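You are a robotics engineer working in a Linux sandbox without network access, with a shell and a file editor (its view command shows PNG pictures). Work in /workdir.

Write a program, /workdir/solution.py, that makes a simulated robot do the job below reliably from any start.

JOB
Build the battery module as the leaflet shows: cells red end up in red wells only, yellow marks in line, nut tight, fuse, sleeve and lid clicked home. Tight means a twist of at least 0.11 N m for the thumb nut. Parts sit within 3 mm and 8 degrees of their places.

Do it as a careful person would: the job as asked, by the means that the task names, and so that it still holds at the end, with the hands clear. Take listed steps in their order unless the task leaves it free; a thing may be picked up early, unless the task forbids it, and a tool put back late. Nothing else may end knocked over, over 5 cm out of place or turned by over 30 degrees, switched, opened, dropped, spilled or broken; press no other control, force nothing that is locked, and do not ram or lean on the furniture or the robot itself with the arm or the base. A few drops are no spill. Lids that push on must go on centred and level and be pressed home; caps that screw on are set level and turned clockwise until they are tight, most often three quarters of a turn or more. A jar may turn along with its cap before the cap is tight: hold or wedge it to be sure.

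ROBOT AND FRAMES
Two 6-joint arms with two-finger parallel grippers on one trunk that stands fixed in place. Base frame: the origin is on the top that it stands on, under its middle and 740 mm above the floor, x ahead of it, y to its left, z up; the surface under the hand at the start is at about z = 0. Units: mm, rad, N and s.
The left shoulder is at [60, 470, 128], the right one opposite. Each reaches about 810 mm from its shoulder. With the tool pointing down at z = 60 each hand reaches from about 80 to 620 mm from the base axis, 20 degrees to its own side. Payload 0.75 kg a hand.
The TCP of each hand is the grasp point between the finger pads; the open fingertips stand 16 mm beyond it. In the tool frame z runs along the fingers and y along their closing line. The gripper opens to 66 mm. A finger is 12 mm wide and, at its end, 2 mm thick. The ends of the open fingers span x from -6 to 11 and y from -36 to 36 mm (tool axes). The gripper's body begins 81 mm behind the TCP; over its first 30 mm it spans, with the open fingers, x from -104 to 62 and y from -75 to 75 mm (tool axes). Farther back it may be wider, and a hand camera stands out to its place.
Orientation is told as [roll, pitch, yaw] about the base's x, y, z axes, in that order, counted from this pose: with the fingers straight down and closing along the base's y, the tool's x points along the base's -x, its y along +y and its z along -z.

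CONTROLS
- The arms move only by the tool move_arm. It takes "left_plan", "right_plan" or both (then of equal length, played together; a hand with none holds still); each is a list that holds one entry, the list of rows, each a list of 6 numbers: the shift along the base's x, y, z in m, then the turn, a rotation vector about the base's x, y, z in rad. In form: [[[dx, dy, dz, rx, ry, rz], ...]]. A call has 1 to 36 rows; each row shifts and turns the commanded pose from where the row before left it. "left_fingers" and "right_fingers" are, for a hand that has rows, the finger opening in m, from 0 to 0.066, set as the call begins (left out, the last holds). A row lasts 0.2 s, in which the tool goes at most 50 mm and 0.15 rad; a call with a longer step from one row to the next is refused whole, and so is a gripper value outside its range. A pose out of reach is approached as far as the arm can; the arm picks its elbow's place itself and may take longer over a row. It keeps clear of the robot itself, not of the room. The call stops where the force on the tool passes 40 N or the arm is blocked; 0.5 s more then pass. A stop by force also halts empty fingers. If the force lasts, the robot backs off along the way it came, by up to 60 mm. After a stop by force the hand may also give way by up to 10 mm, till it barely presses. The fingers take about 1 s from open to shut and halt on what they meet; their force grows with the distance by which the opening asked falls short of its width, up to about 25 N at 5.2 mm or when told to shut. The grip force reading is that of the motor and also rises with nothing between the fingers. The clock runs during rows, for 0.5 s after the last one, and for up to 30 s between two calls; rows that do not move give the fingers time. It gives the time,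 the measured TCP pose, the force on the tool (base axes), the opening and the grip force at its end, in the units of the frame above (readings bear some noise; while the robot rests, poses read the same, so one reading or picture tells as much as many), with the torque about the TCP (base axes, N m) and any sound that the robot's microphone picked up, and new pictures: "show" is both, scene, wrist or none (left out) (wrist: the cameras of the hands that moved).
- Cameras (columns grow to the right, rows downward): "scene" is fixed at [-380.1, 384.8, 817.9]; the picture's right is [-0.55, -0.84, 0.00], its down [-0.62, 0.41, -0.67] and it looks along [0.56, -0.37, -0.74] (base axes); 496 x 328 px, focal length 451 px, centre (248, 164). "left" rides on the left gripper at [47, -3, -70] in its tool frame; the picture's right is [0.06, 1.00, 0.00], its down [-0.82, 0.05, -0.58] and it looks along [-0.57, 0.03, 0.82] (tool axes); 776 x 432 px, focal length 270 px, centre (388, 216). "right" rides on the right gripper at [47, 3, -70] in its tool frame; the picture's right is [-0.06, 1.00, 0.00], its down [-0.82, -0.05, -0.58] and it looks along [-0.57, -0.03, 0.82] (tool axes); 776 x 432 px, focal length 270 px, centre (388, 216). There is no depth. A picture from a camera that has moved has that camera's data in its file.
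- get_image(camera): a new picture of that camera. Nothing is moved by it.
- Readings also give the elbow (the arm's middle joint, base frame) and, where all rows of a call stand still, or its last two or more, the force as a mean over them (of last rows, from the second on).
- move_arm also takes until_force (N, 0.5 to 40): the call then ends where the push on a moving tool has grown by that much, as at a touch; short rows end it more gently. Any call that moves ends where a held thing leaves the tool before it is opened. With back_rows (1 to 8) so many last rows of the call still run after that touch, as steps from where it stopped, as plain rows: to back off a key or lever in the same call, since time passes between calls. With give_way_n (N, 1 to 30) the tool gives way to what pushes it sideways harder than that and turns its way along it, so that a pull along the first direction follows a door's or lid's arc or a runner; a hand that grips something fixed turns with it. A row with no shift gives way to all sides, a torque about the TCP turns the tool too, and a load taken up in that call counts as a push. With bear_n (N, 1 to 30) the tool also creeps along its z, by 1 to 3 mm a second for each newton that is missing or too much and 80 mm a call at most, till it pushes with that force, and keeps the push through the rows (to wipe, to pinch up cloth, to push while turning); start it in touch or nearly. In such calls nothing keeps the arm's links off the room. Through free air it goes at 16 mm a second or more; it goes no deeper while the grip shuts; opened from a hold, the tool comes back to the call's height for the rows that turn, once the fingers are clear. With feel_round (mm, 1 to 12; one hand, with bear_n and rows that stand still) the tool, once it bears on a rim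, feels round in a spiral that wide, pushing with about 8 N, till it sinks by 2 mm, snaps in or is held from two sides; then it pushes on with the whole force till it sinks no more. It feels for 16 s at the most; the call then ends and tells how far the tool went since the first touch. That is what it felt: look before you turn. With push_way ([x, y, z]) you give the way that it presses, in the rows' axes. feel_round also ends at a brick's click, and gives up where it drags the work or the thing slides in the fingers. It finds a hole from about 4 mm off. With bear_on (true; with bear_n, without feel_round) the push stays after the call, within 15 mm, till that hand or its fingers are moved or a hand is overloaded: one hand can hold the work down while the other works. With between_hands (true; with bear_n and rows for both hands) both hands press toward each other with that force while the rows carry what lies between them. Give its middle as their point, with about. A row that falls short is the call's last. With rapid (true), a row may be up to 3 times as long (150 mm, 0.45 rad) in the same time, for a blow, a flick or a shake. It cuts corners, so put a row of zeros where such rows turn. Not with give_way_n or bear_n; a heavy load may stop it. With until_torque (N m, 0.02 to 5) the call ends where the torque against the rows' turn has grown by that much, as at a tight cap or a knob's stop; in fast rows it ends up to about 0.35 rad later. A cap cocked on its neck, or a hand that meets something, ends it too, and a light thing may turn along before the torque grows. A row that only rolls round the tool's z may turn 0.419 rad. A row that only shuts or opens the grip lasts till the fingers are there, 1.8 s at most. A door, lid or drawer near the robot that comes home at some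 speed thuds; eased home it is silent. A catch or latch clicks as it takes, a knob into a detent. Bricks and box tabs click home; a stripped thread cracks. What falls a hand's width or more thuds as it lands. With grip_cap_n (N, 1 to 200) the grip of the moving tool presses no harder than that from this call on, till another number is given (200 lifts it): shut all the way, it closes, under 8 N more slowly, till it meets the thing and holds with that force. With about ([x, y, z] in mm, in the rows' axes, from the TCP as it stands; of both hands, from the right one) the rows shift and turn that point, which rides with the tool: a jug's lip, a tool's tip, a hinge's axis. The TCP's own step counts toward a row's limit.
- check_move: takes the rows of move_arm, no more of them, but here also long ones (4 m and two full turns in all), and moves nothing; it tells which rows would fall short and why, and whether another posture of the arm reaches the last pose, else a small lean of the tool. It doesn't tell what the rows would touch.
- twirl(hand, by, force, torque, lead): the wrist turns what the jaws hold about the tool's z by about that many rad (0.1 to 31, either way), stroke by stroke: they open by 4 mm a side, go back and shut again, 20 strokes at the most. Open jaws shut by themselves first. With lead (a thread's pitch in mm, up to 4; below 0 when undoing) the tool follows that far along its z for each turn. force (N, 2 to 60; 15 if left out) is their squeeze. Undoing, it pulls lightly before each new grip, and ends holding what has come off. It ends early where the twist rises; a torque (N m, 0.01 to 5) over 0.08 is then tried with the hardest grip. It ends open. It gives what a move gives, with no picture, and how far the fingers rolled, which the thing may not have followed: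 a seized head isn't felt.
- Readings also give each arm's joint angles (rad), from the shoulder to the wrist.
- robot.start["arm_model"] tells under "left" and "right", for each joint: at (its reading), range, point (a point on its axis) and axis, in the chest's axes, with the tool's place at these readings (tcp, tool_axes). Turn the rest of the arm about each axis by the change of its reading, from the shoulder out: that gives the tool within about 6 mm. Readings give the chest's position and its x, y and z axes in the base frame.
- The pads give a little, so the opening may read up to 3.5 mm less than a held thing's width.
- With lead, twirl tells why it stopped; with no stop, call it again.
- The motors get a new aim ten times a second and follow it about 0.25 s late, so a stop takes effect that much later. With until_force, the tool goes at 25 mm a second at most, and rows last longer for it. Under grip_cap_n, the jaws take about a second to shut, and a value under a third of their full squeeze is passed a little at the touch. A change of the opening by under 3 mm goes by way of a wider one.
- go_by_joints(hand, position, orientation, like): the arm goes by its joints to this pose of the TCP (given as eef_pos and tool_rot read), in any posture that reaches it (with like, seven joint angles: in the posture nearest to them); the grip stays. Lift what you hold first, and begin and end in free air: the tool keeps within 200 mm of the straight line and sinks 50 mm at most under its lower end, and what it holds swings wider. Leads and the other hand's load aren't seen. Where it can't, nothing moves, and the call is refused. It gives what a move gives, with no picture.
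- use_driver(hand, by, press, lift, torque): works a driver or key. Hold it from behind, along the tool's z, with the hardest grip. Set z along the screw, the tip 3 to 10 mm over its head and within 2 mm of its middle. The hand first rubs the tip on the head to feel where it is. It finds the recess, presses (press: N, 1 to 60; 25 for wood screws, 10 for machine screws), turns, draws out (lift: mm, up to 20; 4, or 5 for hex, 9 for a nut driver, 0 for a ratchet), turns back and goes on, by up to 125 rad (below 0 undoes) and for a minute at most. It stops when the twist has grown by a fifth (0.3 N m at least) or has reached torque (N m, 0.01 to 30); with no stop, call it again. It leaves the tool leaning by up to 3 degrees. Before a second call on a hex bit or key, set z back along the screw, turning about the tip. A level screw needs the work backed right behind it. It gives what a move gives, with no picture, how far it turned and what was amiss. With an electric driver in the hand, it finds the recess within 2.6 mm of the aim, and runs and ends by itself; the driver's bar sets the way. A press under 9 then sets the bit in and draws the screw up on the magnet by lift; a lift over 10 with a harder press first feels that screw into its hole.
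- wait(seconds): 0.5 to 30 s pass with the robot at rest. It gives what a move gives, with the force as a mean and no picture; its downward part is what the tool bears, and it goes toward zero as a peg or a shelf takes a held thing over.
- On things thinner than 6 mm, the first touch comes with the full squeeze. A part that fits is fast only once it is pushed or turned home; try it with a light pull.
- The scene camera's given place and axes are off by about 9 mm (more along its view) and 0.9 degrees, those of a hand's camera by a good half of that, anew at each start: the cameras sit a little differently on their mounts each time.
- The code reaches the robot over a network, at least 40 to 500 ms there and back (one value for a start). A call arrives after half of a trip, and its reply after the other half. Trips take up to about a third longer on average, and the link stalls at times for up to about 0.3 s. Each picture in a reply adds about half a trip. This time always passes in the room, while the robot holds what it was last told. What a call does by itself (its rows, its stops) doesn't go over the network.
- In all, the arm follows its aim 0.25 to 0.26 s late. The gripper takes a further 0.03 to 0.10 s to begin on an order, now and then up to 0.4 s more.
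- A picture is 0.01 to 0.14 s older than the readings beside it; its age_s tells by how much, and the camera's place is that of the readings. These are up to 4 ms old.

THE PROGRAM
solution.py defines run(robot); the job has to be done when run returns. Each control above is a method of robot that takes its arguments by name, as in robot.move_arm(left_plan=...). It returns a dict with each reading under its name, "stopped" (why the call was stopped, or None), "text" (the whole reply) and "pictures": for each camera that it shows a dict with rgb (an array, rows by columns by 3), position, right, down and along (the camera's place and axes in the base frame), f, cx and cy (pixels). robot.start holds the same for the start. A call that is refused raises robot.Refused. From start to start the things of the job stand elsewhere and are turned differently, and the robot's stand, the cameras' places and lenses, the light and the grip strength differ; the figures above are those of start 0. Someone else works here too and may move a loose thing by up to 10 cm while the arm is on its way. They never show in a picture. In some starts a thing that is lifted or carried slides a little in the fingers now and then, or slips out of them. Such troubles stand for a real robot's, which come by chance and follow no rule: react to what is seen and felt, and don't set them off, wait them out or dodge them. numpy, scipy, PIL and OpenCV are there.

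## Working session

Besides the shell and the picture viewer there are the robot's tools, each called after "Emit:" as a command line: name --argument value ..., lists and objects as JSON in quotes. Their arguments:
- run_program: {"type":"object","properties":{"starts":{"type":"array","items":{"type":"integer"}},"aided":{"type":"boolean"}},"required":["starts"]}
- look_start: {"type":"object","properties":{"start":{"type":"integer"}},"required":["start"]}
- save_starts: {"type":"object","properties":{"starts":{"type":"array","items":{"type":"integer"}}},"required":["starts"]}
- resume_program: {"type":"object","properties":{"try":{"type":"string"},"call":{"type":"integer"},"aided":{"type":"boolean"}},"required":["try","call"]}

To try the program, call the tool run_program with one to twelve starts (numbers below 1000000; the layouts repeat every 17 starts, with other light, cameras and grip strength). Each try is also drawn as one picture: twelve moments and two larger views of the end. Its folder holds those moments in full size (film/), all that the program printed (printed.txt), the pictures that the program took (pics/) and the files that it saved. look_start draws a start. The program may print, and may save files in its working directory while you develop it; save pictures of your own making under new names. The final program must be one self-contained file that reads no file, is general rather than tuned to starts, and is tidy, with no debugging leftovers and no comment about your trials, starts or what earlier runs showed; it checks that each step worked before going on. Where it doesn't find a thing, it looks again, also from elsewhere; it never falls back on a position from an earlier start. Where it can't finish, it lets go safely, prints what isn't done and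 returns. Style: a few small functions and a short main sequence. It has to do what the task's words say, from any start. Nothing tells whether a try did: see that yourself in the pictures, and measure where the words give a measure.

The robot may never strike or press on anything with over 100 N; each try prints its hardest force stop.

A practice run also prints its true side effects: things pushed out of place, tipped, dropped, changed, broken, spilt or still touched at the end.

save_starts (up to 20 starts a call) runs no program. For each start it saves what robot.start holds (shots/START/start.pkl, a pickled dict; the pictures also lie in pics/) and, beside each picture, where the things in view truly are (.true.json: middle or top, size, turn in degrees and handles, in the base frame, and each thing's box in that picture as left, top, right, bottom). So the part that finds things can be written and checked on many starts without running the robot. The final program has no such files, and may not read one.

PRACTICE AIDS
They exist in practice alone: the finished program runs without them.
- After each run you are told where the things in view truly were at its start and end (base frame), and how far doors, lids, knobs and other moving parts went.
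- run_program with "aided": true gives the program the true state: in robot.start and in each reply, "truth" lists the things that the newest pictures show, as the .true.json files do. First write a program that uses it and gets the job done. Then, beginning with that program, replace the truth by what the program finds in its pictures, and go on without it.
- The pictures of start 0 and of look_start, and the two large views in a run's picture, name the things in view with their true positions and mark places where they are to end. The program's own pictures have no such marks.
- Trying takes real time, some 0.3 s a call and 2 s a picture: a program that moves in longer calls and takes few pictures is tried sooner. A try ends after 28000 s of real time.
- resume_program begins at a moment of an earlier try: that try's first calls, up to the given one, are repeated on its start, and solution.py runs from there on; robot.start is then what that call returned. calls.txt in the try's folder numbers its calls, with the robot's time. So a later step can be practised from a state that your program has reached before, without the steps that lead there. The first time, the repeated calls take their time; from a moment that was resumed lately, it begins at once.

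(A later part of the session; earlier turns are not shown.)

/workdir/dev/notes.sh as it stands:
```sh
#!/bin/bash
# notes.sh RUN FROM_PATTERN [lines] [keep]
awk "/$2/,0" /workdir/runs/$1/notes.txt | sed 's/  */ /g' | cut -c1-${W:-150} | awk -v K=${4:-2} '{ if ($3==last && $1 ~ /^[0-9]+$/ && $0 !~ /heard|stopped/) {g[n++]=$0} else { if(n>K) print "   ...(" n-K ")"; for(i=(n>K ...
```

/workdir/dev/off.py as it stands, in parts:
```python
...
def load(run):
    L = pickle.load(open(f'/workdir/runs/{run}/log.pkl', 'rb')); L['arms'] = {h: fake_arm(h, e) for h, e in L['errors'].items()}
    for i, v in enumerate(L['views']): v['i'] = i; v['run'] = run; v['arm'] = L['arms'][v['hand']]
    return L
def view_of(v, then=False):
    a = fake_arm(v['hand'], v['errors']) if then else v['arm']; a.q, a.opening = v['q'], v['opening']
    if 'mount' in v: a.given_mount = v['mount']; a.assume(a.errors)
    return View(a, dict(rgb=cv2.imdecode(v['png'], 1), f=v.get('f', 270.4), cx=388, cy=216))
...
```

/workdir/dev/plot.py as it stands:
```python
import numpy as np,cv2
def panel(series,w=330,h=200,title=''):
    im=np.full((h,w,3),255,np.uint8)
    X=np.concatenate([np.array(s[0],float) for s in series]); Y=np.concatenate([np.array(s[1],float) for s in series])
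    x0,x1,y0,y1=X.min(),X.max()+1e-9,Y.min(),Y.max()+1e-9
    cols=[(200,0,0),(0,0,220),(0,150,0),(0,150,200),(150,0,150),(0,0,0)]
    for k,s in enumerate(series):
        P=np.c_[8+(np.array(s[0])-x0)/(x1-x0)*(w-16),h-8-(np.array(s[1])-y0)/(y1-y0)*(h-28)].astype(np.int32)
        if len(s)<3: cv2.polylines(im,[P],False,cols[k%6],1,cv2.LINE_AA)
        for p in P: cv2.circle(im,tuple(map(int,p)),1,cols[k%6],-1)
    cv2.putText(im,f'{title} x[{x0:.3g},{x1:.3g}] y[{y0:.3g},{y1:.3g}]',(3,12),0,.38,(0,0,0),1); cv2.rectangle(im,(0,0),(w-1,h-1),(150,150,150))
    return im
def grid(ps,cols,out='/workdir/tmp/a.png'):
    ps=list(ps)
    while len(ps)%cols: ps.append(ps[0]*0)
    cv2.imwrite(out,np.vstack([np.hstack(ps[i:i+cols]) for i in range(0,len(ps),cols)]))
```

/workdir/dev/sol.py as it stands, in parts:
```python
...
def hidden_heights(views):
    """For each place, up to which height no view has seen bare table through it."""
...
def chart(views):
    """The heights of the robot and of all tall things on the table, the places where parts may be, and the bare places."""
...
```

```bash
cd /workdir && for s in 5 7 10 12; do echo "--- $s"; awk '/== step 11/,/== step 12/' runs/021_start$s/notes.txt | grep -E "tighten|fingers rolled|^\[|level|stopped" | grep -vE "^fingers" | sed 's/  */ /g' | sed "s/'name': //g; s/'size': [^]]*], //g" | cut -c1-260 | head -n 7; done; awk '/== step 11/,/== step 12/' runs/021_start5/notes.txt | grep -E "^  4(2[4-9]|3)" | sed 's/  */ /g' | cut -c1-200; grep -n "twirl" runs/021_start5/calls.txt | cut -c1-400
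```

```text
--- 5
 level 8.4 offset [0 0 0] miss [-0.1 -0.2] error 0.0
 431 r tighten [ 241.6 -150.7 151.8 -1.1 -1.1 -115.6] F [0.9 1.9 2.6] w 65.9 {'fingers rolled': 4.852, 'strokes': 4}
[{'control board', 'centre': [234.0, -150.0, 122.0], 'yaw': -93.0, 'tilt': 0, 'foot_top_z': [115.0, 130.0]}, {'thumb nut', 'centre': [234.0, -150.0, 138.0], 'yaw': 68.0, 'tilt': 0, 'foot_top_z': [128.0, 148.0]}]
 433 r tighten [ 244.1 -153. 139.7 -1.7 -1.4 -116.4] F [-0.7 0.5 1.3] w 65.7 {'fingers rolled': 0.052, 'strokes': 3}
[{'control board', 'centre': [236.0, -150.0, 122.0], 'yaw': -92.0, 'tilt': 0, 'foot_top_z': [115.0, 130.0]}, {'thumb nut', 'centre': [236.0, -150.0, 138.0], 'yaw': 69.0, 'tilt': 0, 'foot_top_z': [128.0, 148.0]}]
 435 r tighten [ 246. -149.8 146.7 -1.2 1.5 -22.7] F [-1.4 -0.2 1.6] w 65.9 {'fingers rolled': 0.716, 'strokes': 4}
[{'control board', 'centre': [234.0, -150.0, 122.0], 'yaw': -93.0, 'tilt': 0, 'foot_top_z': [115.0, 130.0]}, {'thumb nut', 'centre': [234.0, -150.0, 138.0], 'yaw': -22.0, 'tilt': 0, 'foot_top_z': [128.0, 148.0]}]
--- 7
 level 8.1 offset [0 0 0] miss [0.1 0.4] error 0.0
 496 r tighten [ 286.2 -102.4 141. -0.5 -2.3 -118.8] F [4.3 3.3 2.4] w 66.0 {'stopped': 'the twist at the wrist rose to the torque asked for', 'fingers rolled': 2.374, 'strokes': 7}
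stopped: the twist at the wrist rose to the torque asked for
[{'control board', 'centre': [283.0, -104.0, 123.0], 'yaw': -90.0, 'tilt': 0, 'foot_top_z': [115.0, 130.0]}, {'thumb nut', 'centre': [283.0, -104.0, 139.0], 'yaw': 73.0, 'tilt': 0, 'foot_top_z': [129.0, 149.0]}]
 498 r tighten [ 287.5 -99.3 174.1 -1.4 -3.4 -118. ] F [-1.9 -1.8 -3.4] w 65.6 {'stopped': 'the force on the tool changed by as much as was asked; the commanded pose is now the measured one', 'strokes': 1}
stopped: the force on the tool changed by as much as was asked; the commanded pose is now the measured one
[{'control board', 'centre': [286.0, -100.0, 123.0], 'yaw': -90.0, 'tilt': 0, 'foot_top_z': [115.0, 130.0]}, {'thumb nut', 'centre': [286.0, -100.0, 139.0], 'yaw': 71.0, 'tilt': 0, 'foot_top_z': [128.0, 149.0]}]
--- 10
 level 8.1 offset [0 0 0] miss [0.4 0.9] error 0.0
 663 r tighten [ 282.2 0.1 154.9 -0.3 0.5 -113.3] F [3.7 9.4 3.5] w 24.0 {'stopped': 'the arm has no room for the strokes', 'fingers rolled': 2.251, 'strokes': 6}
stopped: the arm has no room for the strokes
[{'control board', 'centre': [286.0, 0.0, 122.0], 'yaw': -90.0, 'tilt': 0, 'foot_top_z': [115.0, 130.0]}, {'thumb nut', 'centre': [286.0, 0.0, 139.0], 'yaw': 60.0, 'tilt': 0, 'foot_top_z': [129.0, 149.0]}]
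 665 r tighten [ 281.7 0.6 154.9 -1.1 0.7 -113.6] F [3.1 8.1 3.8] w 23.8 {'stopped': 'the arm has no room for the strokes', 'fingers rolled': 0.052, 'strokes': 3}
stopped: the arm has no room for the strokes
[{'control board', 'centre': [285.0, -1.0, 122.0], 'yaw': -90.0, 'tilt': 0, 'foot_top_z': [115.0, 130.0]}, {'thumb nut', 'centre': [285.0, -1.0, 139.0], 'yaw': 60.0, 'tilt': 0, 'foot_top_z': [129.0, 149.0]}]
--- 12
 level 8.0 offset [0 0 0] miss [-0.2 -0.5] error 0.0
 695 r tighten [ 286.5 -50.7 155.8 -0.8 -0.5 -113.3] F [1.1 2.3 0.9] w 24.1 {'stopped': 'the arm has no room for the strokes', 'fingers rolled': 3.944, 'strokes': 6}
stopped: the arm has no room for the strokes
[{'control board', 'centre': [284.0, -51.0, 123.0], 'yaw': -89.0, 'tilt': 0, 'foot_top_z': [115.0, 130.0]}, {'thumb nut', 'centre': [284.0, -51.0, 138.0], 'yaw': 98.0, 'tilt': 0, 'foot_top_z': [128.0, 149.0]}]
 697 r tighten [ 286. -53.7 157.1 -1.5 -1.3 -113.6] F [-4.7 -7.2 0.5] w 24.1 {'stopped': 'the arm has no room for the strokes', 'fingers rolled': 0.052, 'strokes': 3}
stopped: the arm has no room for the strokes
[{'control board', 'centre': [284.0, -51.0, 123.0], 'yaw': -89.0, 'tilt': 0, 'foot_top_z': [115.0, 130.0]}, {'thumb nut', 'centre': [284.0, -51.0, 139.0], 'yaw': 98.0, 'tilt': 0, 'foot_top_z': [128.0, 149.0]}]
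 424 r glide [ 241.2 -151.6 164.2 0.5 1.1 58.5] F [-0.2 0.9 3.2] w 23.1 
 425 r glide [ 240.7 -151.8 161.1 0.5 1.1 58.5] F [1.4 0.2 3.5] w 23.1 
 426 r glide [ 240.7 -151.8 158.6 0.4 1. 58.5] F [1.3 0.1 3.2] w 23.1 
 427 r glide [ 240.6 -151.9 158.1 0.4 1. 58.5] F [1.6 0.8 3.4] w 23.1 
 428 r glide [ 240.7 -151.7 156.1 0.4 0.9 58.6] F [1.6 0.3 3.2] w 23.1 
 429 r glide [ 241.1 -151.4 155.6 0.4 0.7 58.6] F [1.8 2.8 6.7] w 23.1 
 430 r glide [ 241.3 -151.2 155.5 0.4 0.7 58.6] F [ 2.3 2.2 12.3] w 23.1 
 431 r tighten [ 241.6 -150.7 151.8 -1.1 -1.1 -115.6] F [0.9 1.9 2.6] w 65.9 {'fingers rolled': 4.852, 'strokes': 4}
 433 r tighten [ 244.1 -153. 139.7 -1.7 -1.4 -116.4] F [-0.7 0.5 1.3] w 65.7 {'fingers rolled': 0.052, 'strokes': 3}
 435 r tighten [ 246. -149.8 146.7 -1.2 1.5 -22.7] F [-1.4 -0.2 1.6] w 65.9 {'fingers rolled': 0.716, 'strokes': 4}
 437 r grip [ 246. -149.9 146.6 -1.2 1.5 -22.7] F [-0.5 -0.4 1.9] w 65.9 
 438 r let_go [ 246.7 -148.7 174.4 -2.4 1.6 -22.8] F [ 0.5 0.8 -4.8] w 65.9 
 439 r let_go [ 247.4 -148.1 198.4 -2.5 1.6 -23.1] F [ 0. 0.1 -3.7] w 65.9 
431:431 657.0 s twirl
433:433 730.9 s twirl
435:435 828.9 s twirl
```

```bash
cd /workdir && W=170 dev/notes.sh 021_start5 "== step 12" 110 2
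```

```text
== step 12 fuse 440
PLAN 440 3.5 0s right fuse build [ 383. -128. 27. 0. -0. -150.] [ 240. -178. 152. -0. 0. 88.]
 441 r travel [ 384.1 -128. 150.2 0.3 0.1 -150.5] F [0.1 1. 3.3] w 50.0 
 442 r travel [ 383.8 -127.9 75.7 0.3 -0. -150.1] F [0.4 1.1 2.8] w 50.0 
 v116 fit FUSE 0.94 n68 [ 381.8 -128.8 -0.5 -0.2 -0.2 120.8] d [-0.1 1.1 0.7 -4.3 -4.4 18.8]
 444 r take_hold [ 383.4 -128.9 54.2 -0. 0.4 -149.4] F [0.1 1. 2.7] w 27.9 
 v117 fit FUSE 0.94 n68 [ 381.7 -129.1 -0.4 -0.3 -0.3 119.6] d [ -0.2 0.2 0.1 -0.9 -1.3 -21.5]
 446 r glide [ 383.3 -128.3 46.1 -0. 0.4 -149.4] F [1.9 0.8 3.5] w 27.9 
   ...(2)
 449 r glide [ 381.7 -129. 28.5 -0.1 0.5 -149.3] F [0. 1.2 3.5] w 27.9 
 450 r glide [ 382.2 -129.3 27.3 -0.1 0.5 -149.3] F [-0.4 1.7 3.5] w 27.9 
 451 r grip [ 382.2 -129.5 26.3 -0.1 0.4 -149.3] F [-0.7 -1.2 3.4] w 12.8 
 452 r lift [ 381.8 -129.3 49.2 0.4 -1.4 -149.4] F [ 1. -0.5 -5.4] w 12.8 
 v118 fit FUSE 0.86 n38 [ 381.3 -130.7 21.8 1.9 0.1 119.7] d [-0.4 -1.7 -0.8 5.3 -2.4 2.7]
 454 r travel [ 241.5 -177.1 184.6 0.5 0.5 89.4] F [6.1 5.7 2.8] w 12.8 
 v119 fit FUSE 0.81 n35 [ 239.9 -178.4 157.7 -0.3 0.8 -1.1] d [-0.2 -0.3 0.6 -5.3 8.7 8. ]
 v119 fit JIG 0.87 n104 [ 242. -150. 0.2 0. 0. -0. ] d [ 0. -0.2 0.2 0.4 0.7 1.5]
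 v119 fit BOARD 0.87 n218 [ 240.6 -150.2 116.2 -0. -0.1 -2.9] d [ -0.4 1. 0.1 0.3 -0.1 -22.7]
 456 r insert [ 240.7 -175.6 175.3 0.1 -0.1 87.7] F [4.5 4.9 2.2] w 12.8 
 v120 fit FUSE 0.71 n32 [ 238.9 -176.2 148.1 0.5 0.7 -2.4] d [-0.1 0.3 -0.4 1.7 4.1 7.5]
 v120 fit JIG 0.88 n105 [ 241.8 -149.9 0.2 0.1 0. -0.1] d [-0.1 -0.1 0.2 0.9 0.7 0.7]
 v120 fit BOARD 0.87 n213 [ 240.5 -150.2 116.3 0. -0.1 -3.1] d [ 0.1 0. 0.1 0.5 -0.1 -2.8]
 458 r glide [ 240.3 -176.5 171. 0.1 -0.1 87.7] F [2.7 6.9 1.7] w 12.8 
 459 r glide [ 240.1 -176.2 167.4 0.1 -0.3 87.8] F [4.1 2.4 2.5] w 12.8 
 460 r glide [ 239.4 -176. 163.8 -0. -0.4 87.8] F [2.7 2.2 2.8] w 12.8 
 v121 fit FUSE 0.72 n31 [ 237.6 -176.5 136.5 0.5 0.7 -2.3] d [-0.1 -0.2 0. -6.9 5.1 0.1]
 v121 fit JIG 0.82 n97 [ 241.9 -150. 0.4 0. -0. -0.1] d [-0.1 -0.2 0.4 0.5 -0.5 0.1]
 v121 fit BOARD 0.85 n164 [ 240.5 -150.2 116.6 0. -0.1 -3.1] d [ 0.1 -0. 0. 0.2 0. 0.9]
 462 r glide [ 240.3 -176.5 160.8 -0.2 -0.5 87.9] F [1. 1.5 3.5] w 12.8 
   ...(3)
 466 r glide [ 240.2 -176.5 151.7 -0.5 -0.8 87.8] F [1.7 1.2 8.1] w 12.8 
 467 r glide [ 240.5 -175.9 150.4 -0.7 -1.1 87.9] F [ 1.3 1. 11.7] w 12.8 
 level -1.5 offset [0 0 0] miss [1. 0.2] error 0.0
 468 r glide [ 240.6 -175.7 147.5 -0.7 -1.2 87.9] F [-0.5 -1.6 10.8] w 12.8 {'heard': 'snap'}
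 469 r let_go [ 240.4 -175.9 147.4 -0.7 -1.1 87.9] F [-2.5 -3.9 5.1] w 12.8 
 470 r let_go [ 240. -176.4 147.3 -0.6 -0.9 87.9] F [-2.6 -4.8 1.7] w 12.8 
 471 r grip [ 239.2 -176.8 145.7 -0.4 -0.4 87.9] F [ 0.5 -3.1 1.4] w 20.8 
 472 r let_go [ 237.1 -178.3 166.3 0.4 0.8 87.7] F [ 0.4 -0.3 -4.8] w 20.8 
 473 r let_go [ 237.6 -177.9 190.5 0.2 0.6 87.7] F [ 0.8 0. -4.4] w 65.9 
 v122 fit JIG 0.90 n108 [ 241.9 -149.5 0.2 0. 0. -0.1] d [-0. 0.3 0.2 0.7 0.5 0. ]
 v122 fit FOOT 0.74 n62 [ 241.2 -149.6 -0. 0. 0. -0.5] d [-0.1 -0. 0. 0. -0. -3.3]
 v122 fit FUSE 0.78 n52 [ 238.8 -174.5 126.6 -0.8 0.2 -3.5] d [ -0.6 2.3 2.3 -14.6 4.5 -7.7]
truth [([232.0, -175.0, 135.0], 88.0, 7, [122.0, 148.0])]
== step 13 sleeve 474
PLAN 474 0.3 0s right sleeve build [ 402. -355. 131. 0. -0. 26.] [ 262. -186. 157. 0. -0. 29.]
 475 r travel [ 402.6 -354.3 176.8 0.7 -0.1 25.7] F [-6.8 -2.8 -2.7] w 50.0 
 v123 fit SLEEVE 0.94 n153 [ 382.8 -316.6 0.5 0.1 0.1 -8.5] d [ -0.2 -0.3 -0.2 -5.1 -1.5 -76.7]
 477 r take_hold [ 399.6 -356.1 154.2 0.3 0.2 21.7] F [1.7 0.3 3.9] w 18.9 
 v124 fit SLEEVE 0.94 n145 [ 382.8 -316.6 0.7 0.1 0.1 -8.3] d [-0. -0. 0.2 0.4 -0.5 2.4]
 479 r glide [ 399.2 -356.3 147.3 0.4 0.1 21.8] F [ 1.5 -0.2 3.9] w 18.9 
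 480 r glide [ 398.7 -356.1 139. 0.4 0.1 21.7] F [1. 0. 3.7] w 18.9 
 481 r glide [ 398.9 -355.3 131.9 0.4 0.1 21.8] F [ 1.4 -0.9 3.4] w 18.9 
 482 r grip [ 397.9 -354.8 130.8 0.5 0.1 21.8] F [ 2.3 -0.1 5.2] w 2.3 
 483 r lift [ 397.3 -355. 154.7 0.5 1.8 21.7] F [ 0.2 -1.7 -5.7] w 2.3 
 v125 fit SLEEVE 0.38 n55 [ 376.1 -317.7 9.7 -0.6 2.1 -8.9] d [ -2.2 -0.1 -15. 0.6 9.9 -5.5]
 485 r travel [ 262.6 -184.4 305.1 -0. -0.3 29.8] F [6.5 7.4 5.1] w 2.3 
 486 l travel [141.8 43. 191.3 -0.7 -45.2 -62.1] F [1. 5. 0.2] w 65.9 
 v126 fit SLEEVE 0.39 n50 [ 222.6 -160.4 168.5 -3.7 6.5 -1.8] d [-19.1 -11.2 8.9 -62.4 114.3 -17. ]
 v126 fit JIG 0.83 n145 [ 241.1 -150. -0.2 -0.1 0. -0.2] d [-0.8 -0.2 -0.2 -1.6 0.6 -0.9]
 v126 fit FOOT 0.75 n90 [ 240.2 -150. -0.4 -0.1 0. -0.6] d [-0.1 0.2 -0. -0.1 0. -1.1]
 488 r insert [ 265.3 -182.6 276.7 -0.3 -7.5 30.9] F [5.8 5.6 3.9] w 2.3 
 v127 fit SLEEVE 0.88 n109 [ 252.7 -139.7 141.2 1.3 -6.4 9.6] d [ 12.7 11.6 3.2 35.8 -113.2 177.4]
 v127 fit JIG 0.86 n148 [ 241. -150.1 -0.2 -0.1 0. -0.1] d [-0.9 -0.2 -0.2 -1.9 0.1 -0.2]
 v127 fit FOOT 0.81 n98 [ 240.3 -150.3 -0.4 -0.1 -0. -0.6] d [ 0.2 -0.4 0. 0.1 0.1 0.7]
 490 r glide [ 262.8 -185.3 272.8 -0.2 -7.6 30.8] F [6.1 6.3 3.5] w 2.3 
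   ...(1)
 492 r glide [ 256.8 -191.3 265.3 -0.2 -7.7 30.9] F [6. 6.3 2.9] w 2.3 
 493 r glide [ 253.9 -192.7 263.1 -0.2 -7.7 30.9] F [5.5 5.5 3.2] w 2.3 
 v128 fit SLEEVE 0.91 n102 [ 240.9 -148.3 127.9 2.1 -6.2 9.7] d [-0.6 1. 0.1 10.2 6.6 1.9]
 v128 fit JIG 0.84 n146 [ 240.8 -149.9 -0.3 -0.1 0. -0.1] d [-1.2 -0.1 -0.3 -2.1 0.3 -0.3]
 v128 fit FOOT 0.79 n95 [ 240.1 -150.1 -0.5 -0.1 0. -0.6] d [ 0. 0.1 0. -0.1 0.1 0. ]
 495 r glide [ 253.3 -193.6 260.9 -0.1 -7.9 30.9] F [3. 8.2 3.8] w 2.3 
   ...(16)
 512 r glide [ 254.8 -193.9 164.9 0.4 -9.5 31.2] F [2.7 1.4 4.4] w 2.3 
 513 r glide [ 254.8 -193.8 164.4 0.7 -10.1 31.1] F [ 3.6 1.2 15.6] w 2.3 
 level 3.7 offset [0 0 0] miss [1.7 0.6] error 0.0
 514 r insert [ 262.4 -190.9 179.1 0.1 -1.6 20.4] F [-3. -4.7 -4.7] w 2.3 
 v129 fit SLEEVE 0.93 n102 [ 236.1 -151.8 44.2 -0.6 3.2 -0.6] d [ -7.6 -2.6 0.6 -12. 61.3 0.9]
 v129 fit JIG 0.84 n145 [ 240.9 -150. -0.2 -0.1 -0.1 -0.1] d [-1.1 -0.2 -0.2 -2.5 -1. 0.6]
 v129 fit FOOT 0.83 n43 [ 239.7 -150.6 -0.4 -0.2 -0.1 -0.6] d [-0.5 -0.5 0. 0.1 -0.1 -2.2]
 516 r glide [ 262.6 -190.4 175.9 0.3 -1.4 20.3] F [0.2 0.7 2.7] w 2.3 
 517 r glide [ 264.3 -189.4 172.1 0.4 -1.4 20.5] F [-0.3 1. 2.3] w 2.3 
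 518 r glide [ 265.2 -189. 169.3 0.4 -1.4 20.5] F [-1.1 1.4 3.3] w 2.3 
 v130 fit SLEEVE 0.90 n93 [ 238.5 -149.2 34.4 -0.3 2.9 -0.8] d [ 0.1 0.2 -0.2 0.4 -9.8 -4. ]
 v130 fit JIG 0.86 n147 [ 240.8 -150.1 -0.3 -0.2 -0. -0.2] d [-1.1 -0.3 -0.3 -2.8 -0.7 -1.4]
 v130 fit FOOT 0.89 n39 [ 239.6 -150.9 -0.5 -0.2 -0.1 -0.9] d [-0.1 -0.1 0. 0.1 -0. -3.3]
 520 r glide [ 266.1 -189.4 166.8 0.5 -1.5 20.4] F [-0.5 2.2 2.5] w 2.3 
   ...(1)
 522 r glide [ 265.8 -189.9 162.8 0.7 -1.5 20.6] F [-1.4 2.3 6.2] w 2.3 
 523 r glide [ 266.2 -190. 162.6 0.8 -1.6 20.7] F [ 0.4 3.6 10.1] w 2.3 
 level 2.2 offset [0 0 0] miss [-0.1 0.6] error 0.0
 524 r glide [ 266. -190.4 162.4 1.1 -2. 20.8] F [-3. -0.2 16.2] w 2.3 
 525 r glide [ 266.6 -189.8 162.3 1.2 -2.3 20.8] F [-3. -1.5 22. ] w 2.3 
 526 r glide [ 267.1 -189.4 162.2 1.6 -2.8 20.8] F [-1.7 -2.3 28.4] w 2.3 
TROUBLE 526 the sleeve does not click
 527 r grip [ 267.2 -189. 162.3 1.7 -3. 20.7] F [-1.7 -1. 26.4] w 2.3 
 528 r travel [182.9 35.6 252.5 -1. -9. 78.9] F [ 8.9 0.5 28.8] w 3.1 {'right hand out of reach, approached as far as the arm can': 'row 19 (row 19: the arm would meet th
TROUBLE 528 right hand out of reach, approached as far as the arm can
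 529 r grip [182.9 35.6 252.2 -1. -9. 78.9] F [ 8.3 -3.3 24.3] w 3.1 
 530 r travel [172.4 34.2 257.9 -0.8 -4.4 80.3] F [ 13.7 -11.3 26.9] w 3.1 {'right hand out of reach, approached as far as the arm can': 'row 6 (row 6: the arm would meet
TROUBLE 530 right hand out of reach, approached as far as the arm can
 531 r grip [172.5 34.4 257.5 -0.8 -4.5 80.3] F [ 13.1 -12.7 25.7] w 3.1 
 532 r travel [166.6 33.7 263.8 -1. -4.9 79.1] F [ 13.1 -25.6 11.6] w 3.4 {'right hand out of reach, approached as far as the arm can': 'row 5 (row 5: the arm would meet 
TROUBLE 532 right hand out of reach, approached as far as the arm can
 533 r grip [166.5 34. 263.5 -1.1 -4.9 79.2] F [ 13.3 -25.7 12. ] w 3.4 
 534 r travel [162.2 40.1 264.9 -0.8 -5.5 81. ] F [ 13.9 -33.8 9.8] w 3.4 {'right hand out of reach, approached as far as the arm can': 'row 6 (row 6: the arm would meet 
TROUBLE 534 right hand out of reach, approached as far as the arm can
 535 r grip [162.5 40.8 264.3 -0.6 -5.5 80.9] F [ 13.9 -32.8 9.9] w 3.4 
 536 r travel [156.7 40.7 266.4 -0.5 -5.8 80.9] F [ 15.7 -30.5 10.3] w 3.8 {'right hand out of reach, approached as far as the arm can': 'row 5 (row 5: the arm would meet
TROUBLE 536 right hand out of reach, approached as far as the arm can
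```

```bash
cd /workdir && cat dev/off.py dev/show.py | head -90; ls runs/021_start5 runs/021_start5/film | head -40; grep -E "snap|click|pop|thud|crack" runs/021_start{5,7,10,12}/notes.txt | sed 's/  */ /g' | cut -c6-190
```

```text
"""offline helpers: load logged views with the current src"""
import sys, os, pickle, time
os.system('cd /workdir; cat src/*.py > dev/sol.py'); sys.path.insert(0, '/workdir/dev')
from sol import *; import sol
from plot import grid, panel
np.set_printoptions(suppress=True, precision=1, linewidth=170)
def fake_arm(hand, errors):
    a = Arm.__new__(Arm); a.hand = hand; a.side = 1 if hand == 'left' else -1; a.shoulder = shift(60, 470 * a.side, 128); a.sightings = []
    a.given_mount = turn_z(-0.06 * a.side) @ shift(47.2, 0, -70) @ turn_y(np.radians(-35)) @ turn_z(np.pi / 2)
    n = len(Arm.ERROR_SPREAD); a.assume(np.r_[errors, np.zeros(n)][:n]); return a
def load(run):
    L = pickle.load(open(f'/workdir/runs/{run}/log.pkl', 'rb')); L['arms'] = {h: fake_arm(h, e) for h, e in L['errors'].items()}
    for i, v in enumerate(L['views']): v['i'] = i; v['run'] = run; v['arm'] = L['arms'][v['hand']]
    return L
def view_of(v, then=False):
    a = fake_arm(v['hand'], v['errors']) if then else v['arm']; a.q, a.opening = v['q'], v['opening']
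    if 'mount' in v: a.given_mount = v['mount']; a.assume(a.errors)
    return View(a, dict(rgb=cv2.imdecode(v['png'], 1), f=v.get('f', 270.4), cx=388, cy=216))
def crop(view, c, h, size=380, marks=(), text='', gamma=.7):
    k = size / 2 / h; M = np.array([[-k, 0, (h + c[0]) * k], [0, -k, (h + c[1]) * k]])
    o = np.ascontiguousarray(cv2.warpAffine(np.clip(255 * (view.image / 255) ** gamma, 0, 255).astype(np.uint8), M, (size, size), flags=cv2.INTER_CUBIC)[..., ::-1])
    for u, col in zip(marks, [(0, 255, 0), (255, 0, 255), (255, 255, 0), (0, 255, 255)] * 9):
        for p in u @ M[:, :2].T + M[:, 2]: cv2.circle(o, (int(p[0] * 8), int(p[1] * 8)), 6, col, -1, cv2.LINE_AA, 3)
    cv2.putText(o, str(text), (3, 12), 0, .42, (0, 255, 255)); return o
def overlay(view, items, size=380, text='', pad=12):
    S = [placed(m, X) for m, X in items]
    U = [view.project(view.outline(s, view.fingers + sum([o for o in S if o is not s], []))[0]) for s in S]
    A = np.clip(view.project(edges_of(S[0], view.eye)[0]), 0, [776, 432])
    return crop(view, (A.min(0) + A.max(0)) / 2, (A.max(0) - A.min(0)).max() / 2 + pad, size, U, text)

def bundle(make, par, obs, free, rounds=3, spread=(3, 3, 1.5, 20, 20, 100), reaches=(4, 2), least=.3):
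    """obs: dicts with V, X (guess); adds fit"""
    for rd in range(rounds):
        H = np.eye(len(free)) * .3; g = np.zeros(len(free)); model = make(par); alt = [make({**par, k: par[k] + .001}) for k in free]
        for o in obs:
            V = o['V']; sp = np.array(o.get('spread', spread), float); oth = o.get('others', [])
            f = o['fit'] = V.fit(o.get('wrap', list)(model), o['X'], sp, oth, reaches, start=o['fit'].pose if 'fit' in o else None)
            if f.share < least: continue
            X = f.pose; S = placed(o.get('wrap', list)(model), X); P, n, paints = V.outline(S, V.fingers + oth); A = edges_of(S, V.eye)[0]; i = cdist(P, A).argmin(1)
            tgt, found = V.trace(V.project(P), n, paints, reaches[0]); e = ((tgt - V.project(P)) * n).sum(1); loc = carry(inv(V.camera), P)
            gw = (np.c_[n, -(n * loc[:, :2]).sum(1) / loc[:, 2]] * V.focal / loc[:, 2:]) @ V.camera[:3, :3].T; go = gw @ X[:3, :3]; J = np.c_[go, np.cross(carry(inv(X), P), go)]
            K = []
            for m in alt:
                B = edges_of(placed(o.get('wrap', list)(m), X), V.eye)[0]; K.append(((B[i] - P) * gw).sum(1) / .001 if len(B) == len(A) else 0 * e)
            K = np.stack(K, 1); w = found / (1 + (e / (reaches[0] / 2)) ** 2); T = np.diag(1 / (sp * MILLI) ** 2); Ai = inv(J.T @ (w[:, None] * J) + T); B = K.T @ (w[:, None] * J)
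            H += K.T @ (w[:, None] * K) - B @ Ai @ B.T; g += K.T @ (w * e) - B @ Ai @ (J.T @ (w * e) - T @ between(o['X'], X))
        for k, d in zip(free, np.linalg.solve(H, g)): par[k] += np.clip(d, -2, 2)
    print('share', np.round([o['fit'].share for o in obs], 2).tolist()); print({k: round(float(v), 2) for k, v in par.items()}); return par

def judged(view, shape, X, others=(), size=400, text='', reach=2, pad=14):
    """green: edge found within 1 px; magenta: not"""
    S = placed(shape, X); P, n, paints = view.outline(S, view.fingers + list(others)); U = view.project(P)
    A = np.clip(view.project(edges_of(S, view.eye)[0]), 0, [776, 432])
    if len(U): t, found = view.trace(U, n, paints, reach); good = found & (norm(t - U, axis=1) < 1)
    else: good = np.zeros(0, bool)
    return crop(view, (A.min(0) + A.max(0)) / 2, (A.max(0) - A.min(0)).max() / 2 + pad, size, [U[good], U[~good]], f'{text} {good.mean():.2f} n{good.sum()}')

def surveyed(run):
    L = load(run); C = pickle.load(open(f'/workdir/tmp/cal_{run}.pkl', 'rb'))
    for h, a in L['arms'].items(): a.assume(C['errors'][h])
    T = {}
    for v in L['views']:
        for t in v['truth']: T[t['name'], tuple(np.array(t['centre']) // 3)] = t
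    U = []
    for t in T.values():
        if not any(u['name'] == t['name'] and norm(np.subtract(u['centre'], t['centre'])) < 6 for u in U): U.append(t)
    return L, [view_of(v) for v in L['views']], C['foot'], U
"""show.py run kind view... : logged fits with judged edge points"""
from off import *
L=load(sys.argv[1]); V=L['views']; P=[]; name=sys.argv[2]
for i in map(int,sys.argv[3:]):
    v=V[i]; view=view_of(v,True)
    g,X,sh=[f for f in v['fits'] if f[0]==name][-1][1:4]
    P.append(judged(view,getattr(sol,name+'_SHAPE'),X,text=i,size=330))
grid(P,min(4,len(P)))
runs/021_start5:
calls.txt
film
film.png
log.pkl
notes.txt
pics
printed.txt
solution.py

runs/021_start5/film:
00_0s.png
01_28s.png
02_70s.png
03_101s.png
04_145s.png
05_182s.png
06_259s.png
07_328s.png
08_404s.png
09_507s.png
10_873s.png
11_976s.png
021_start5/notes.txt: 468 r glide [ 240.6 -175.7 147.5 -0.7 -1.2 87.9] F [-0.5 -1.6 10.8] w 12.8 {'heard': 'snap'}
021_start5/notes.txt:TROUBLE 526 the sleeve does not click
021_start7/notes.txt: 532 r glide [ 287.9 -125.4 151.3 -2.6 1.1 90.8] F [ 0.8 0. 10.4] w 12.8 {'heard': 'snap'}
021_start7/notes.txt:TROUBLE 658 the fuse does not click
021_start7/notes.txt:TROUBLE 703 the fuse does not click
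021_start12/notes.txt: 727 r glide [288.2 -77.7 151.4 -0.7 -1.5 90.8] F [3.3 3.4 9.7] w 13.0 {'heard': 'snap'}
021_start12/notes.txt:TROUBLE 915 the fuse does not click
```

View /workdir/runs/021_start5/film.png

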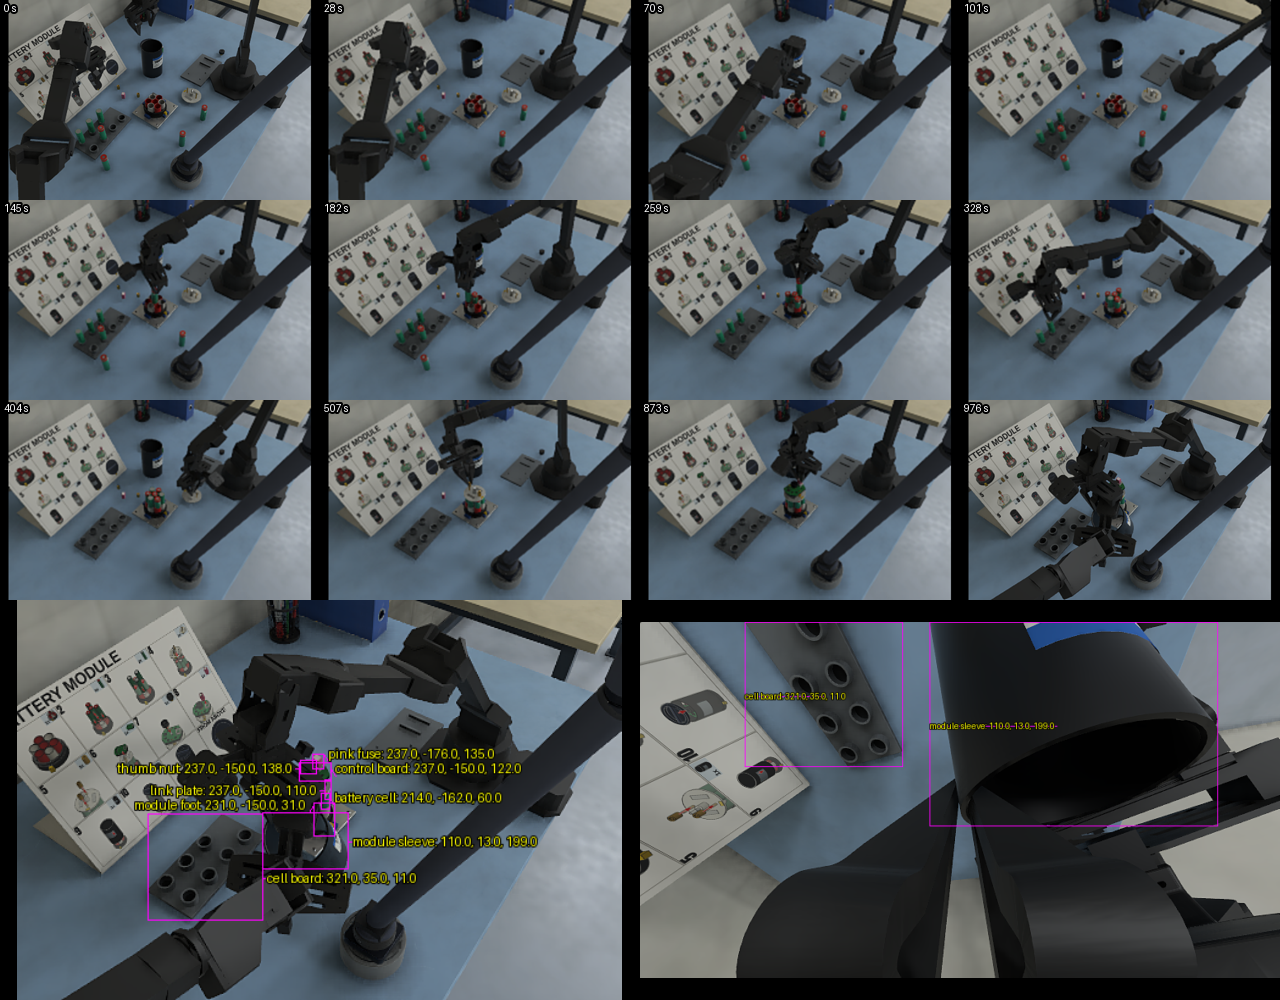

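```bash
cd /workdir && for x in "3 208" "10 672" "7 538" "12 732"; do set -- $x; echo "-- $1"; grep -B7 "TROUBLE $2" runs/021_start$1/notes.txt | sed 's/  */ /g' | cut -c1-130; done; for x in "0 467" "12 541"; do set -- $x; echo "-- $1"; grep -B10 "TROUBLE $2" runs/021_start$1/notes.txt | sed 's/  */ /g' | cut -c1-130; done
```

```text
-- 3
 204 l let_go [236.2 -21.3 94.2 0.5 -1.9 -89.2] F [-0.4 2.9 4.6] w 19.9 
 205 l grip [236.2 -21.2 94.3 0.5 -1.9 -89.2] F [ 0.7 -0.7 0.9] w 26.8 
 206 l let_go [234.9 -19.1 118.3 -0.1 -0.6 -89.2] F [-2.3 7. -4.1] w 26.8 
 207 l let_go [235.5 -19.9 144.5 0. -0.5 -89.1] F [-1.4 7.4 -4. ] w 65.8 
 v57 fit JIG 0.88 n64 [236.6 3.1 -0. -0.1 0. 0.2] d [-0.3 1.5 -0. -1.9 0.7 -0.2]
 v57 fit FOOT 0.43 n50 [236.3 2.7 -0.2 -0.2 -0.1 0.6] d [-0.1 -0.3 -0. 0.1 -0.3 -2.9]
 v57 fit CELL 0.31 n23 [236.4 -22.2 24.8 0. -0.1 0.6] d [-0.2 -0.2 -0. 3.8 -1.1 -0. ]
TROUBLE 208 the cell is not at its place
-- 10
[{'name': 'control board', 'centre': [284.0, -1.0, 123.0], 'size': [74.0, 55.0, 15.0], 'yaw': -91.0, 'tilt': 0, 'foot_top_z': [115
 669 r grip [ 281.4 -0. 154.5 -1.8 0.6 -113.8] F [-0.4 0.7 -0.7] w 31.8 
 670 r let_go [ 281.6 -0.1 179.3 -1.8 0.7 -113.7] F [ -7.7 -16.8 -5.9] w 31.8 
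 671 r let_go [ 282.2 0.9 203.9 -1.9 0.8 -113.5] F [ -8.4 -18.2 -7.6] w 65.8 
 v176 fit JIG 0.85 n79 [281.7 1.1 0.2 0.1 0.1 -0.1] d [-0.5 -0.1 0.2 1. 1.1 -2.6]
 v176 fit FOOT 0.76 n19 [282.4 1.1 0.1 0. -0.1 -2.2] d [ 0.2 -0. -0. -0.1 0. -33.1]
 v176 fit NUT 0.58 n25 [282.2 0.1 129.5 0.1 -0.4 0.7] d [-2.3 -0.7 5.4 1.4 -4.6 0. ]
TROUBLE 672 the thumb nut is not at its place
-- 7
 534 r let_go [ 287.4 -126.6 150.7 -2.4 1.4 90.8] F [-1.9 -1.7 3.9] w 12.8 
 535 r grip [ 287. -125.7 149.8 -2.1 1.3 91.3] F [ 0.6 -0.3 2.8] w 20.0 
 536 r let_go [ 285.6 -128. 171. -1.2 2.8 91. ] F [-1.5 -3.7 -4.1] w 20.0 
 537 r let_go [ 286.4 -126.9 195.2 -1.1 3. 91.3] F [-2.4 -3.6 -5.2] w 65.6 
 v124 fit JIG 0.90 n108 [286.5 -98.5 -0. 0. 0. 0.4] d [-0.3 -0. -0. 0.4 0.3 1.6]
 v124 fit FOOT 0.75 n42 [286.7 -98.7 -0.1 0. 0. 0.2] d [ 0.8 0.6 0. 0.2 0.1 -4.7]
 v124 fit FUSE 0.64 n41 [ 287.8 -123.9 127.3 -0.4 -0.5 2. ] d [-0.1 3.3 3.6 -6.9 -8.1 27.9]
TROUBLE 538 the fuse is not at its place
-- 12
 728 r let_go [288.1 -77.9 151.4 -0.7 -1.5 90.8] F [-1.8 -5.1 3.8] w 13.0 
 729 r grip [288.7 -77. 151.6 -0.8 -1.6 90.8] F [2.5 4.8 1.2] w 19.9 
 730 r let_go [287.7 -78.6 176.1 -0.1 -0.4 90.7] F [-3.8 -8.9 -3.1] w 19.9 
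 731 r let_go [287.7 -77.9 202.9 -0.3 -0.3 90.8] F [ -5.2 -10.2 -3.9] w 65.9 
 v211 fit JIG 0.88 n127 [287.4 -48.1 -0.1 0. 0. -0.2] d [-0.3 -0.6 -0.1 0.4 0.5 -0.6]
 v211 fit FOOT 0.61 n31 [287.8 -47.6 -0.1 -0.1 -0.3 -0.5] d [-0.7 0.7 0. -0. -0.1 -2.9]
 v211 fit FUSE 0.56 n36 [287.6 -73.7 125.2 0.1 0. -1.4] d [ -0.3 3.2 1.3 -4.9 0.6 -34.9]
TROUBLE 732 the fuse is not at its place
-- 0
PLAN 458 2.4 0s right control board build [ 320. -418. 14. 4. 3. 17.] [242. -49. 132. -0. -0. 91.]
 459 r travel [ 321.3 -418.4 55.4 3.9 3.4 17.9] F [0.2 1.4 3.4] w 65.5 
 v135 fit BOARD 0.86 n316 [ 320.5 -417.2 -4.8 -0.8 2.2 -72.4] d [ 0.2 2. -1. 39.5 -25.5 9.5]
 461 r take_hold [ 322.1 -418. 31.9 2.4 0.9 18.5] F [-0.2 -1.1 4. ] w 65.5 
 v136 fit BOARD 0.85 n324 [ 320.9 -417.2 -5.2 -0.8 2.2 -72.4] d [ 0.1 0.4 -0.4 0.5 -0.6 -0. ]
 463 r glide [ 322.2 -417.7 23.1 2.4 0.8 18.5] F [1. 0.7 3.2] w 65.5 
 464 r glide [ 321.1 -418.3 18.6 2.4 0.8 18.6] F [0.7 2.4 3.6] w 65.5 
 465 r glide [ 321.3 -418.1 17.6 2.4 0.8 18.7] F [ 1.3 -1.6 3.9] w 65.5 
 466 r grip [ 321.1 -418. 16.5 2.4 0.9 18.5] F [ 1.8 -1.2 1.6] w 0.0 
 467 r grip [ 320.2 -416.6 16.7 2.5 1.1 18.5] F [0.7 0.6 4.7] w 65.2 
TROUBLE 467 the control board is not in the fingers
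-- 12
 532 r travel [ 455.6 -322.6 205. -18.7 12.7 -81.8] F [8.4 2.8 0.9] w 65.9 
 533 r travel [ 459.2 -365.7 72.1 -22.1 -0.1 -114.1] F [0.4 0.8 2.5] w 65.9 
 v157 fit BOARD 0.82 n314 [ 453.5 -364.7 9.5 1.4 -22.9 155.2] d [-1. -0.9 -1.1 4.6 -2. -1.6]
 535 r take_hold [ 459.2 -365.8 45.9 -22.5 -0.5 -114.4] F [-2.7 0.6 1.8] w 65.9 
 v158 fit BOARD 0.86 n317 [ 453.6 -365. 9.2 1.4 -22.8 155.3] d [-0.3 0.2 -0.2 0.8 1. 2.5]
 537 r glide [ 461. -367.8 37.7 -22.5 -0.5 -114.3] F [-2. 0.6 3. ] w 65.9 
 538 r glide [ 461.4 -368. 30.7 -22.3 -0.5 -114.5] F [1.7 0. 3.6] w 65.9 
 539 r glide [ 460.6 -367.9 28.8 -22.3 -0.5 -114.6] F [ 1. -0.5 2.6] w 65.9 
 540 r grip [ 460.5 -367.4 28.8 -22.5 -0.5 -114.6] F [ 1.3 -1.5 3.4] w 0.0 
 541 r grip [ 461.7 -366.4 31.8 -22.2 -0.2 -114.6] F [ 0.9 -0.3 3.1] w 65.9 
TROUBLE 541 the control board is not in the fingers
```

```bash
cd /workdir/dev && cat plot.py | head -30 && cat > ch1.py <<'E'
from off import *
P=[]
for run,a,b in (('021_start10',177,193),('021_start10',0,30),('018_start16',0,30),('021_start12',228,244)):
    L=load(run); V=[view_of(v) for v in L['views'][a:b]]
    h=hidden_heights(V); f,t,bare=chart(V)
    im=np.dstack([np.clip(h,0,255),np.clip(h,0,255)*.5+t*80,np.clip(f,0,255)]).astype(np.uint8)[::-1,::-1]
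    P.append(cv2.resize(np.ascontiguousarray(im),None,fx=.75,fy=.75))
grid(P,2)
E
python ch1.py
```

```text
import numpy as np,cv2
def panel(series,w=330,h=200,title=''):
    im=np.full((h,w,3),255,np.uint8)
    X=np.concatenate([np.array(s[0],float) for s in series]); Y=np.concatenate([np.array(s[1],float) for s in series])
    x0,x1,y0,y1=X.min(),X.max()+1e-9,Y.min(),Y.max()+1e-9
    cols=[(200,0,0),(0,0,220),(0,150,0),(0,150,200),(150,0,150),(0,0,0)]
    for k,s in enumerate(series):
        P=np.c_[8+(np.array(s[0])-x0)/(x1-x0)*(w-16),h-8-(np.array(s[1])-y0)/(y1-y0)*(h-28)].astype(np.int32)
        if len(s)<3: cv2.polylines(im,[P],False,cols[k%6],1,cv2.LINE_AA)
        for p in P: cv2.circle(im,tuple(map(int,p)),1,cols[k%6],-1)
    cv2.putText(im,f'{title} x[{x0:.3g},{x1:.3g}] y[{y0:.3g},{y1:.3g}]',(3,12),0,.38,(0,0,0),1); cv2.rectangle(im,(0,0),(w-1,h-1),(150,150,150))
    return im
def grid(ps,cols,out='/workdir/tmp/a.png'):
    ps=list(ps)
    while len(ps)%cols: ps.append(ps[0]*0)
    cv2.imwrite(out,np.vstack([np.hstack(ps[i:i+cols]) for i in range(0,len(ps),cols)]))
```

View /workdir/tmp/a.png

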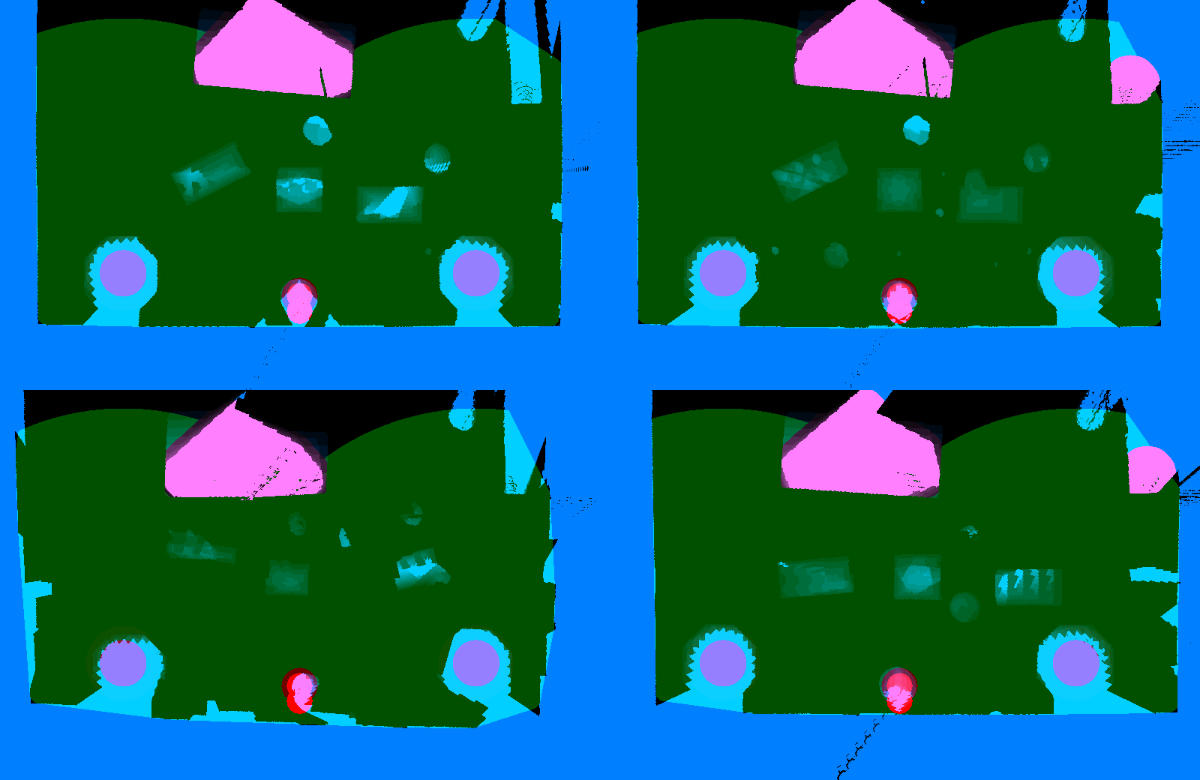

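```bash
cd /workdir && cat > solution.py <<'E'
import numpy as np
from scipy.spatial.transform import Rotation
def run(robot):
    S={'r':robot.start}
    def z(): return Rotation.from_euler('xyz',S['r']['right_tool_rot']).as_matrix()@[0,0,-1]
    def show(tag,pic=True):
        r=S['r']; t=''
        if pic:
            T={t['name']:t for t in robot.get_image(camera='right')['truth']}
            t=[(T[n]['yaw'],T[n]['foot_top_z'][0],T[n]['tilt']) for n in ('thumb nut','control board') if n in T]
        print(tag,'q6 %.2f'%r['right_joint angles'][-1],'z %.1f'%r['right_eef_pos'][2],'tz %.2f'%(z()@r['right_ft_torque']),'F',np.round(r['right_wrist_force']),'w',r['right_gripper_width'],t,r.get('heard') or '',(r['stopped'] or '')[:30])
    def roll(a,n=1,dz=0,**k):
        S['r']=robot.move_arm(right_plan=[[[0,0,dz/1000/n,*(z()*a/n).tolist()]]*n+[[0]*6]*2],**k)
    show('start')
    roll(0,dz=1.5); show('ease')
    for stroke in range(3):
        for i in range(30):
            if S['r']['right_joint angles'][-1]>2.2: break
            hot=abs(z()@S['r']['right_ft_torque'])>0.09
            roll(0.1 if hot else 0.4,1 if hot else 3); show('roll')
        roll(0,right_fingers=0.034); show('open')
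        roll(-3.0,21); show('back',False)
        roll(0,right_fingers=0.0); show('shut')
E
```

```text
(no output)
```

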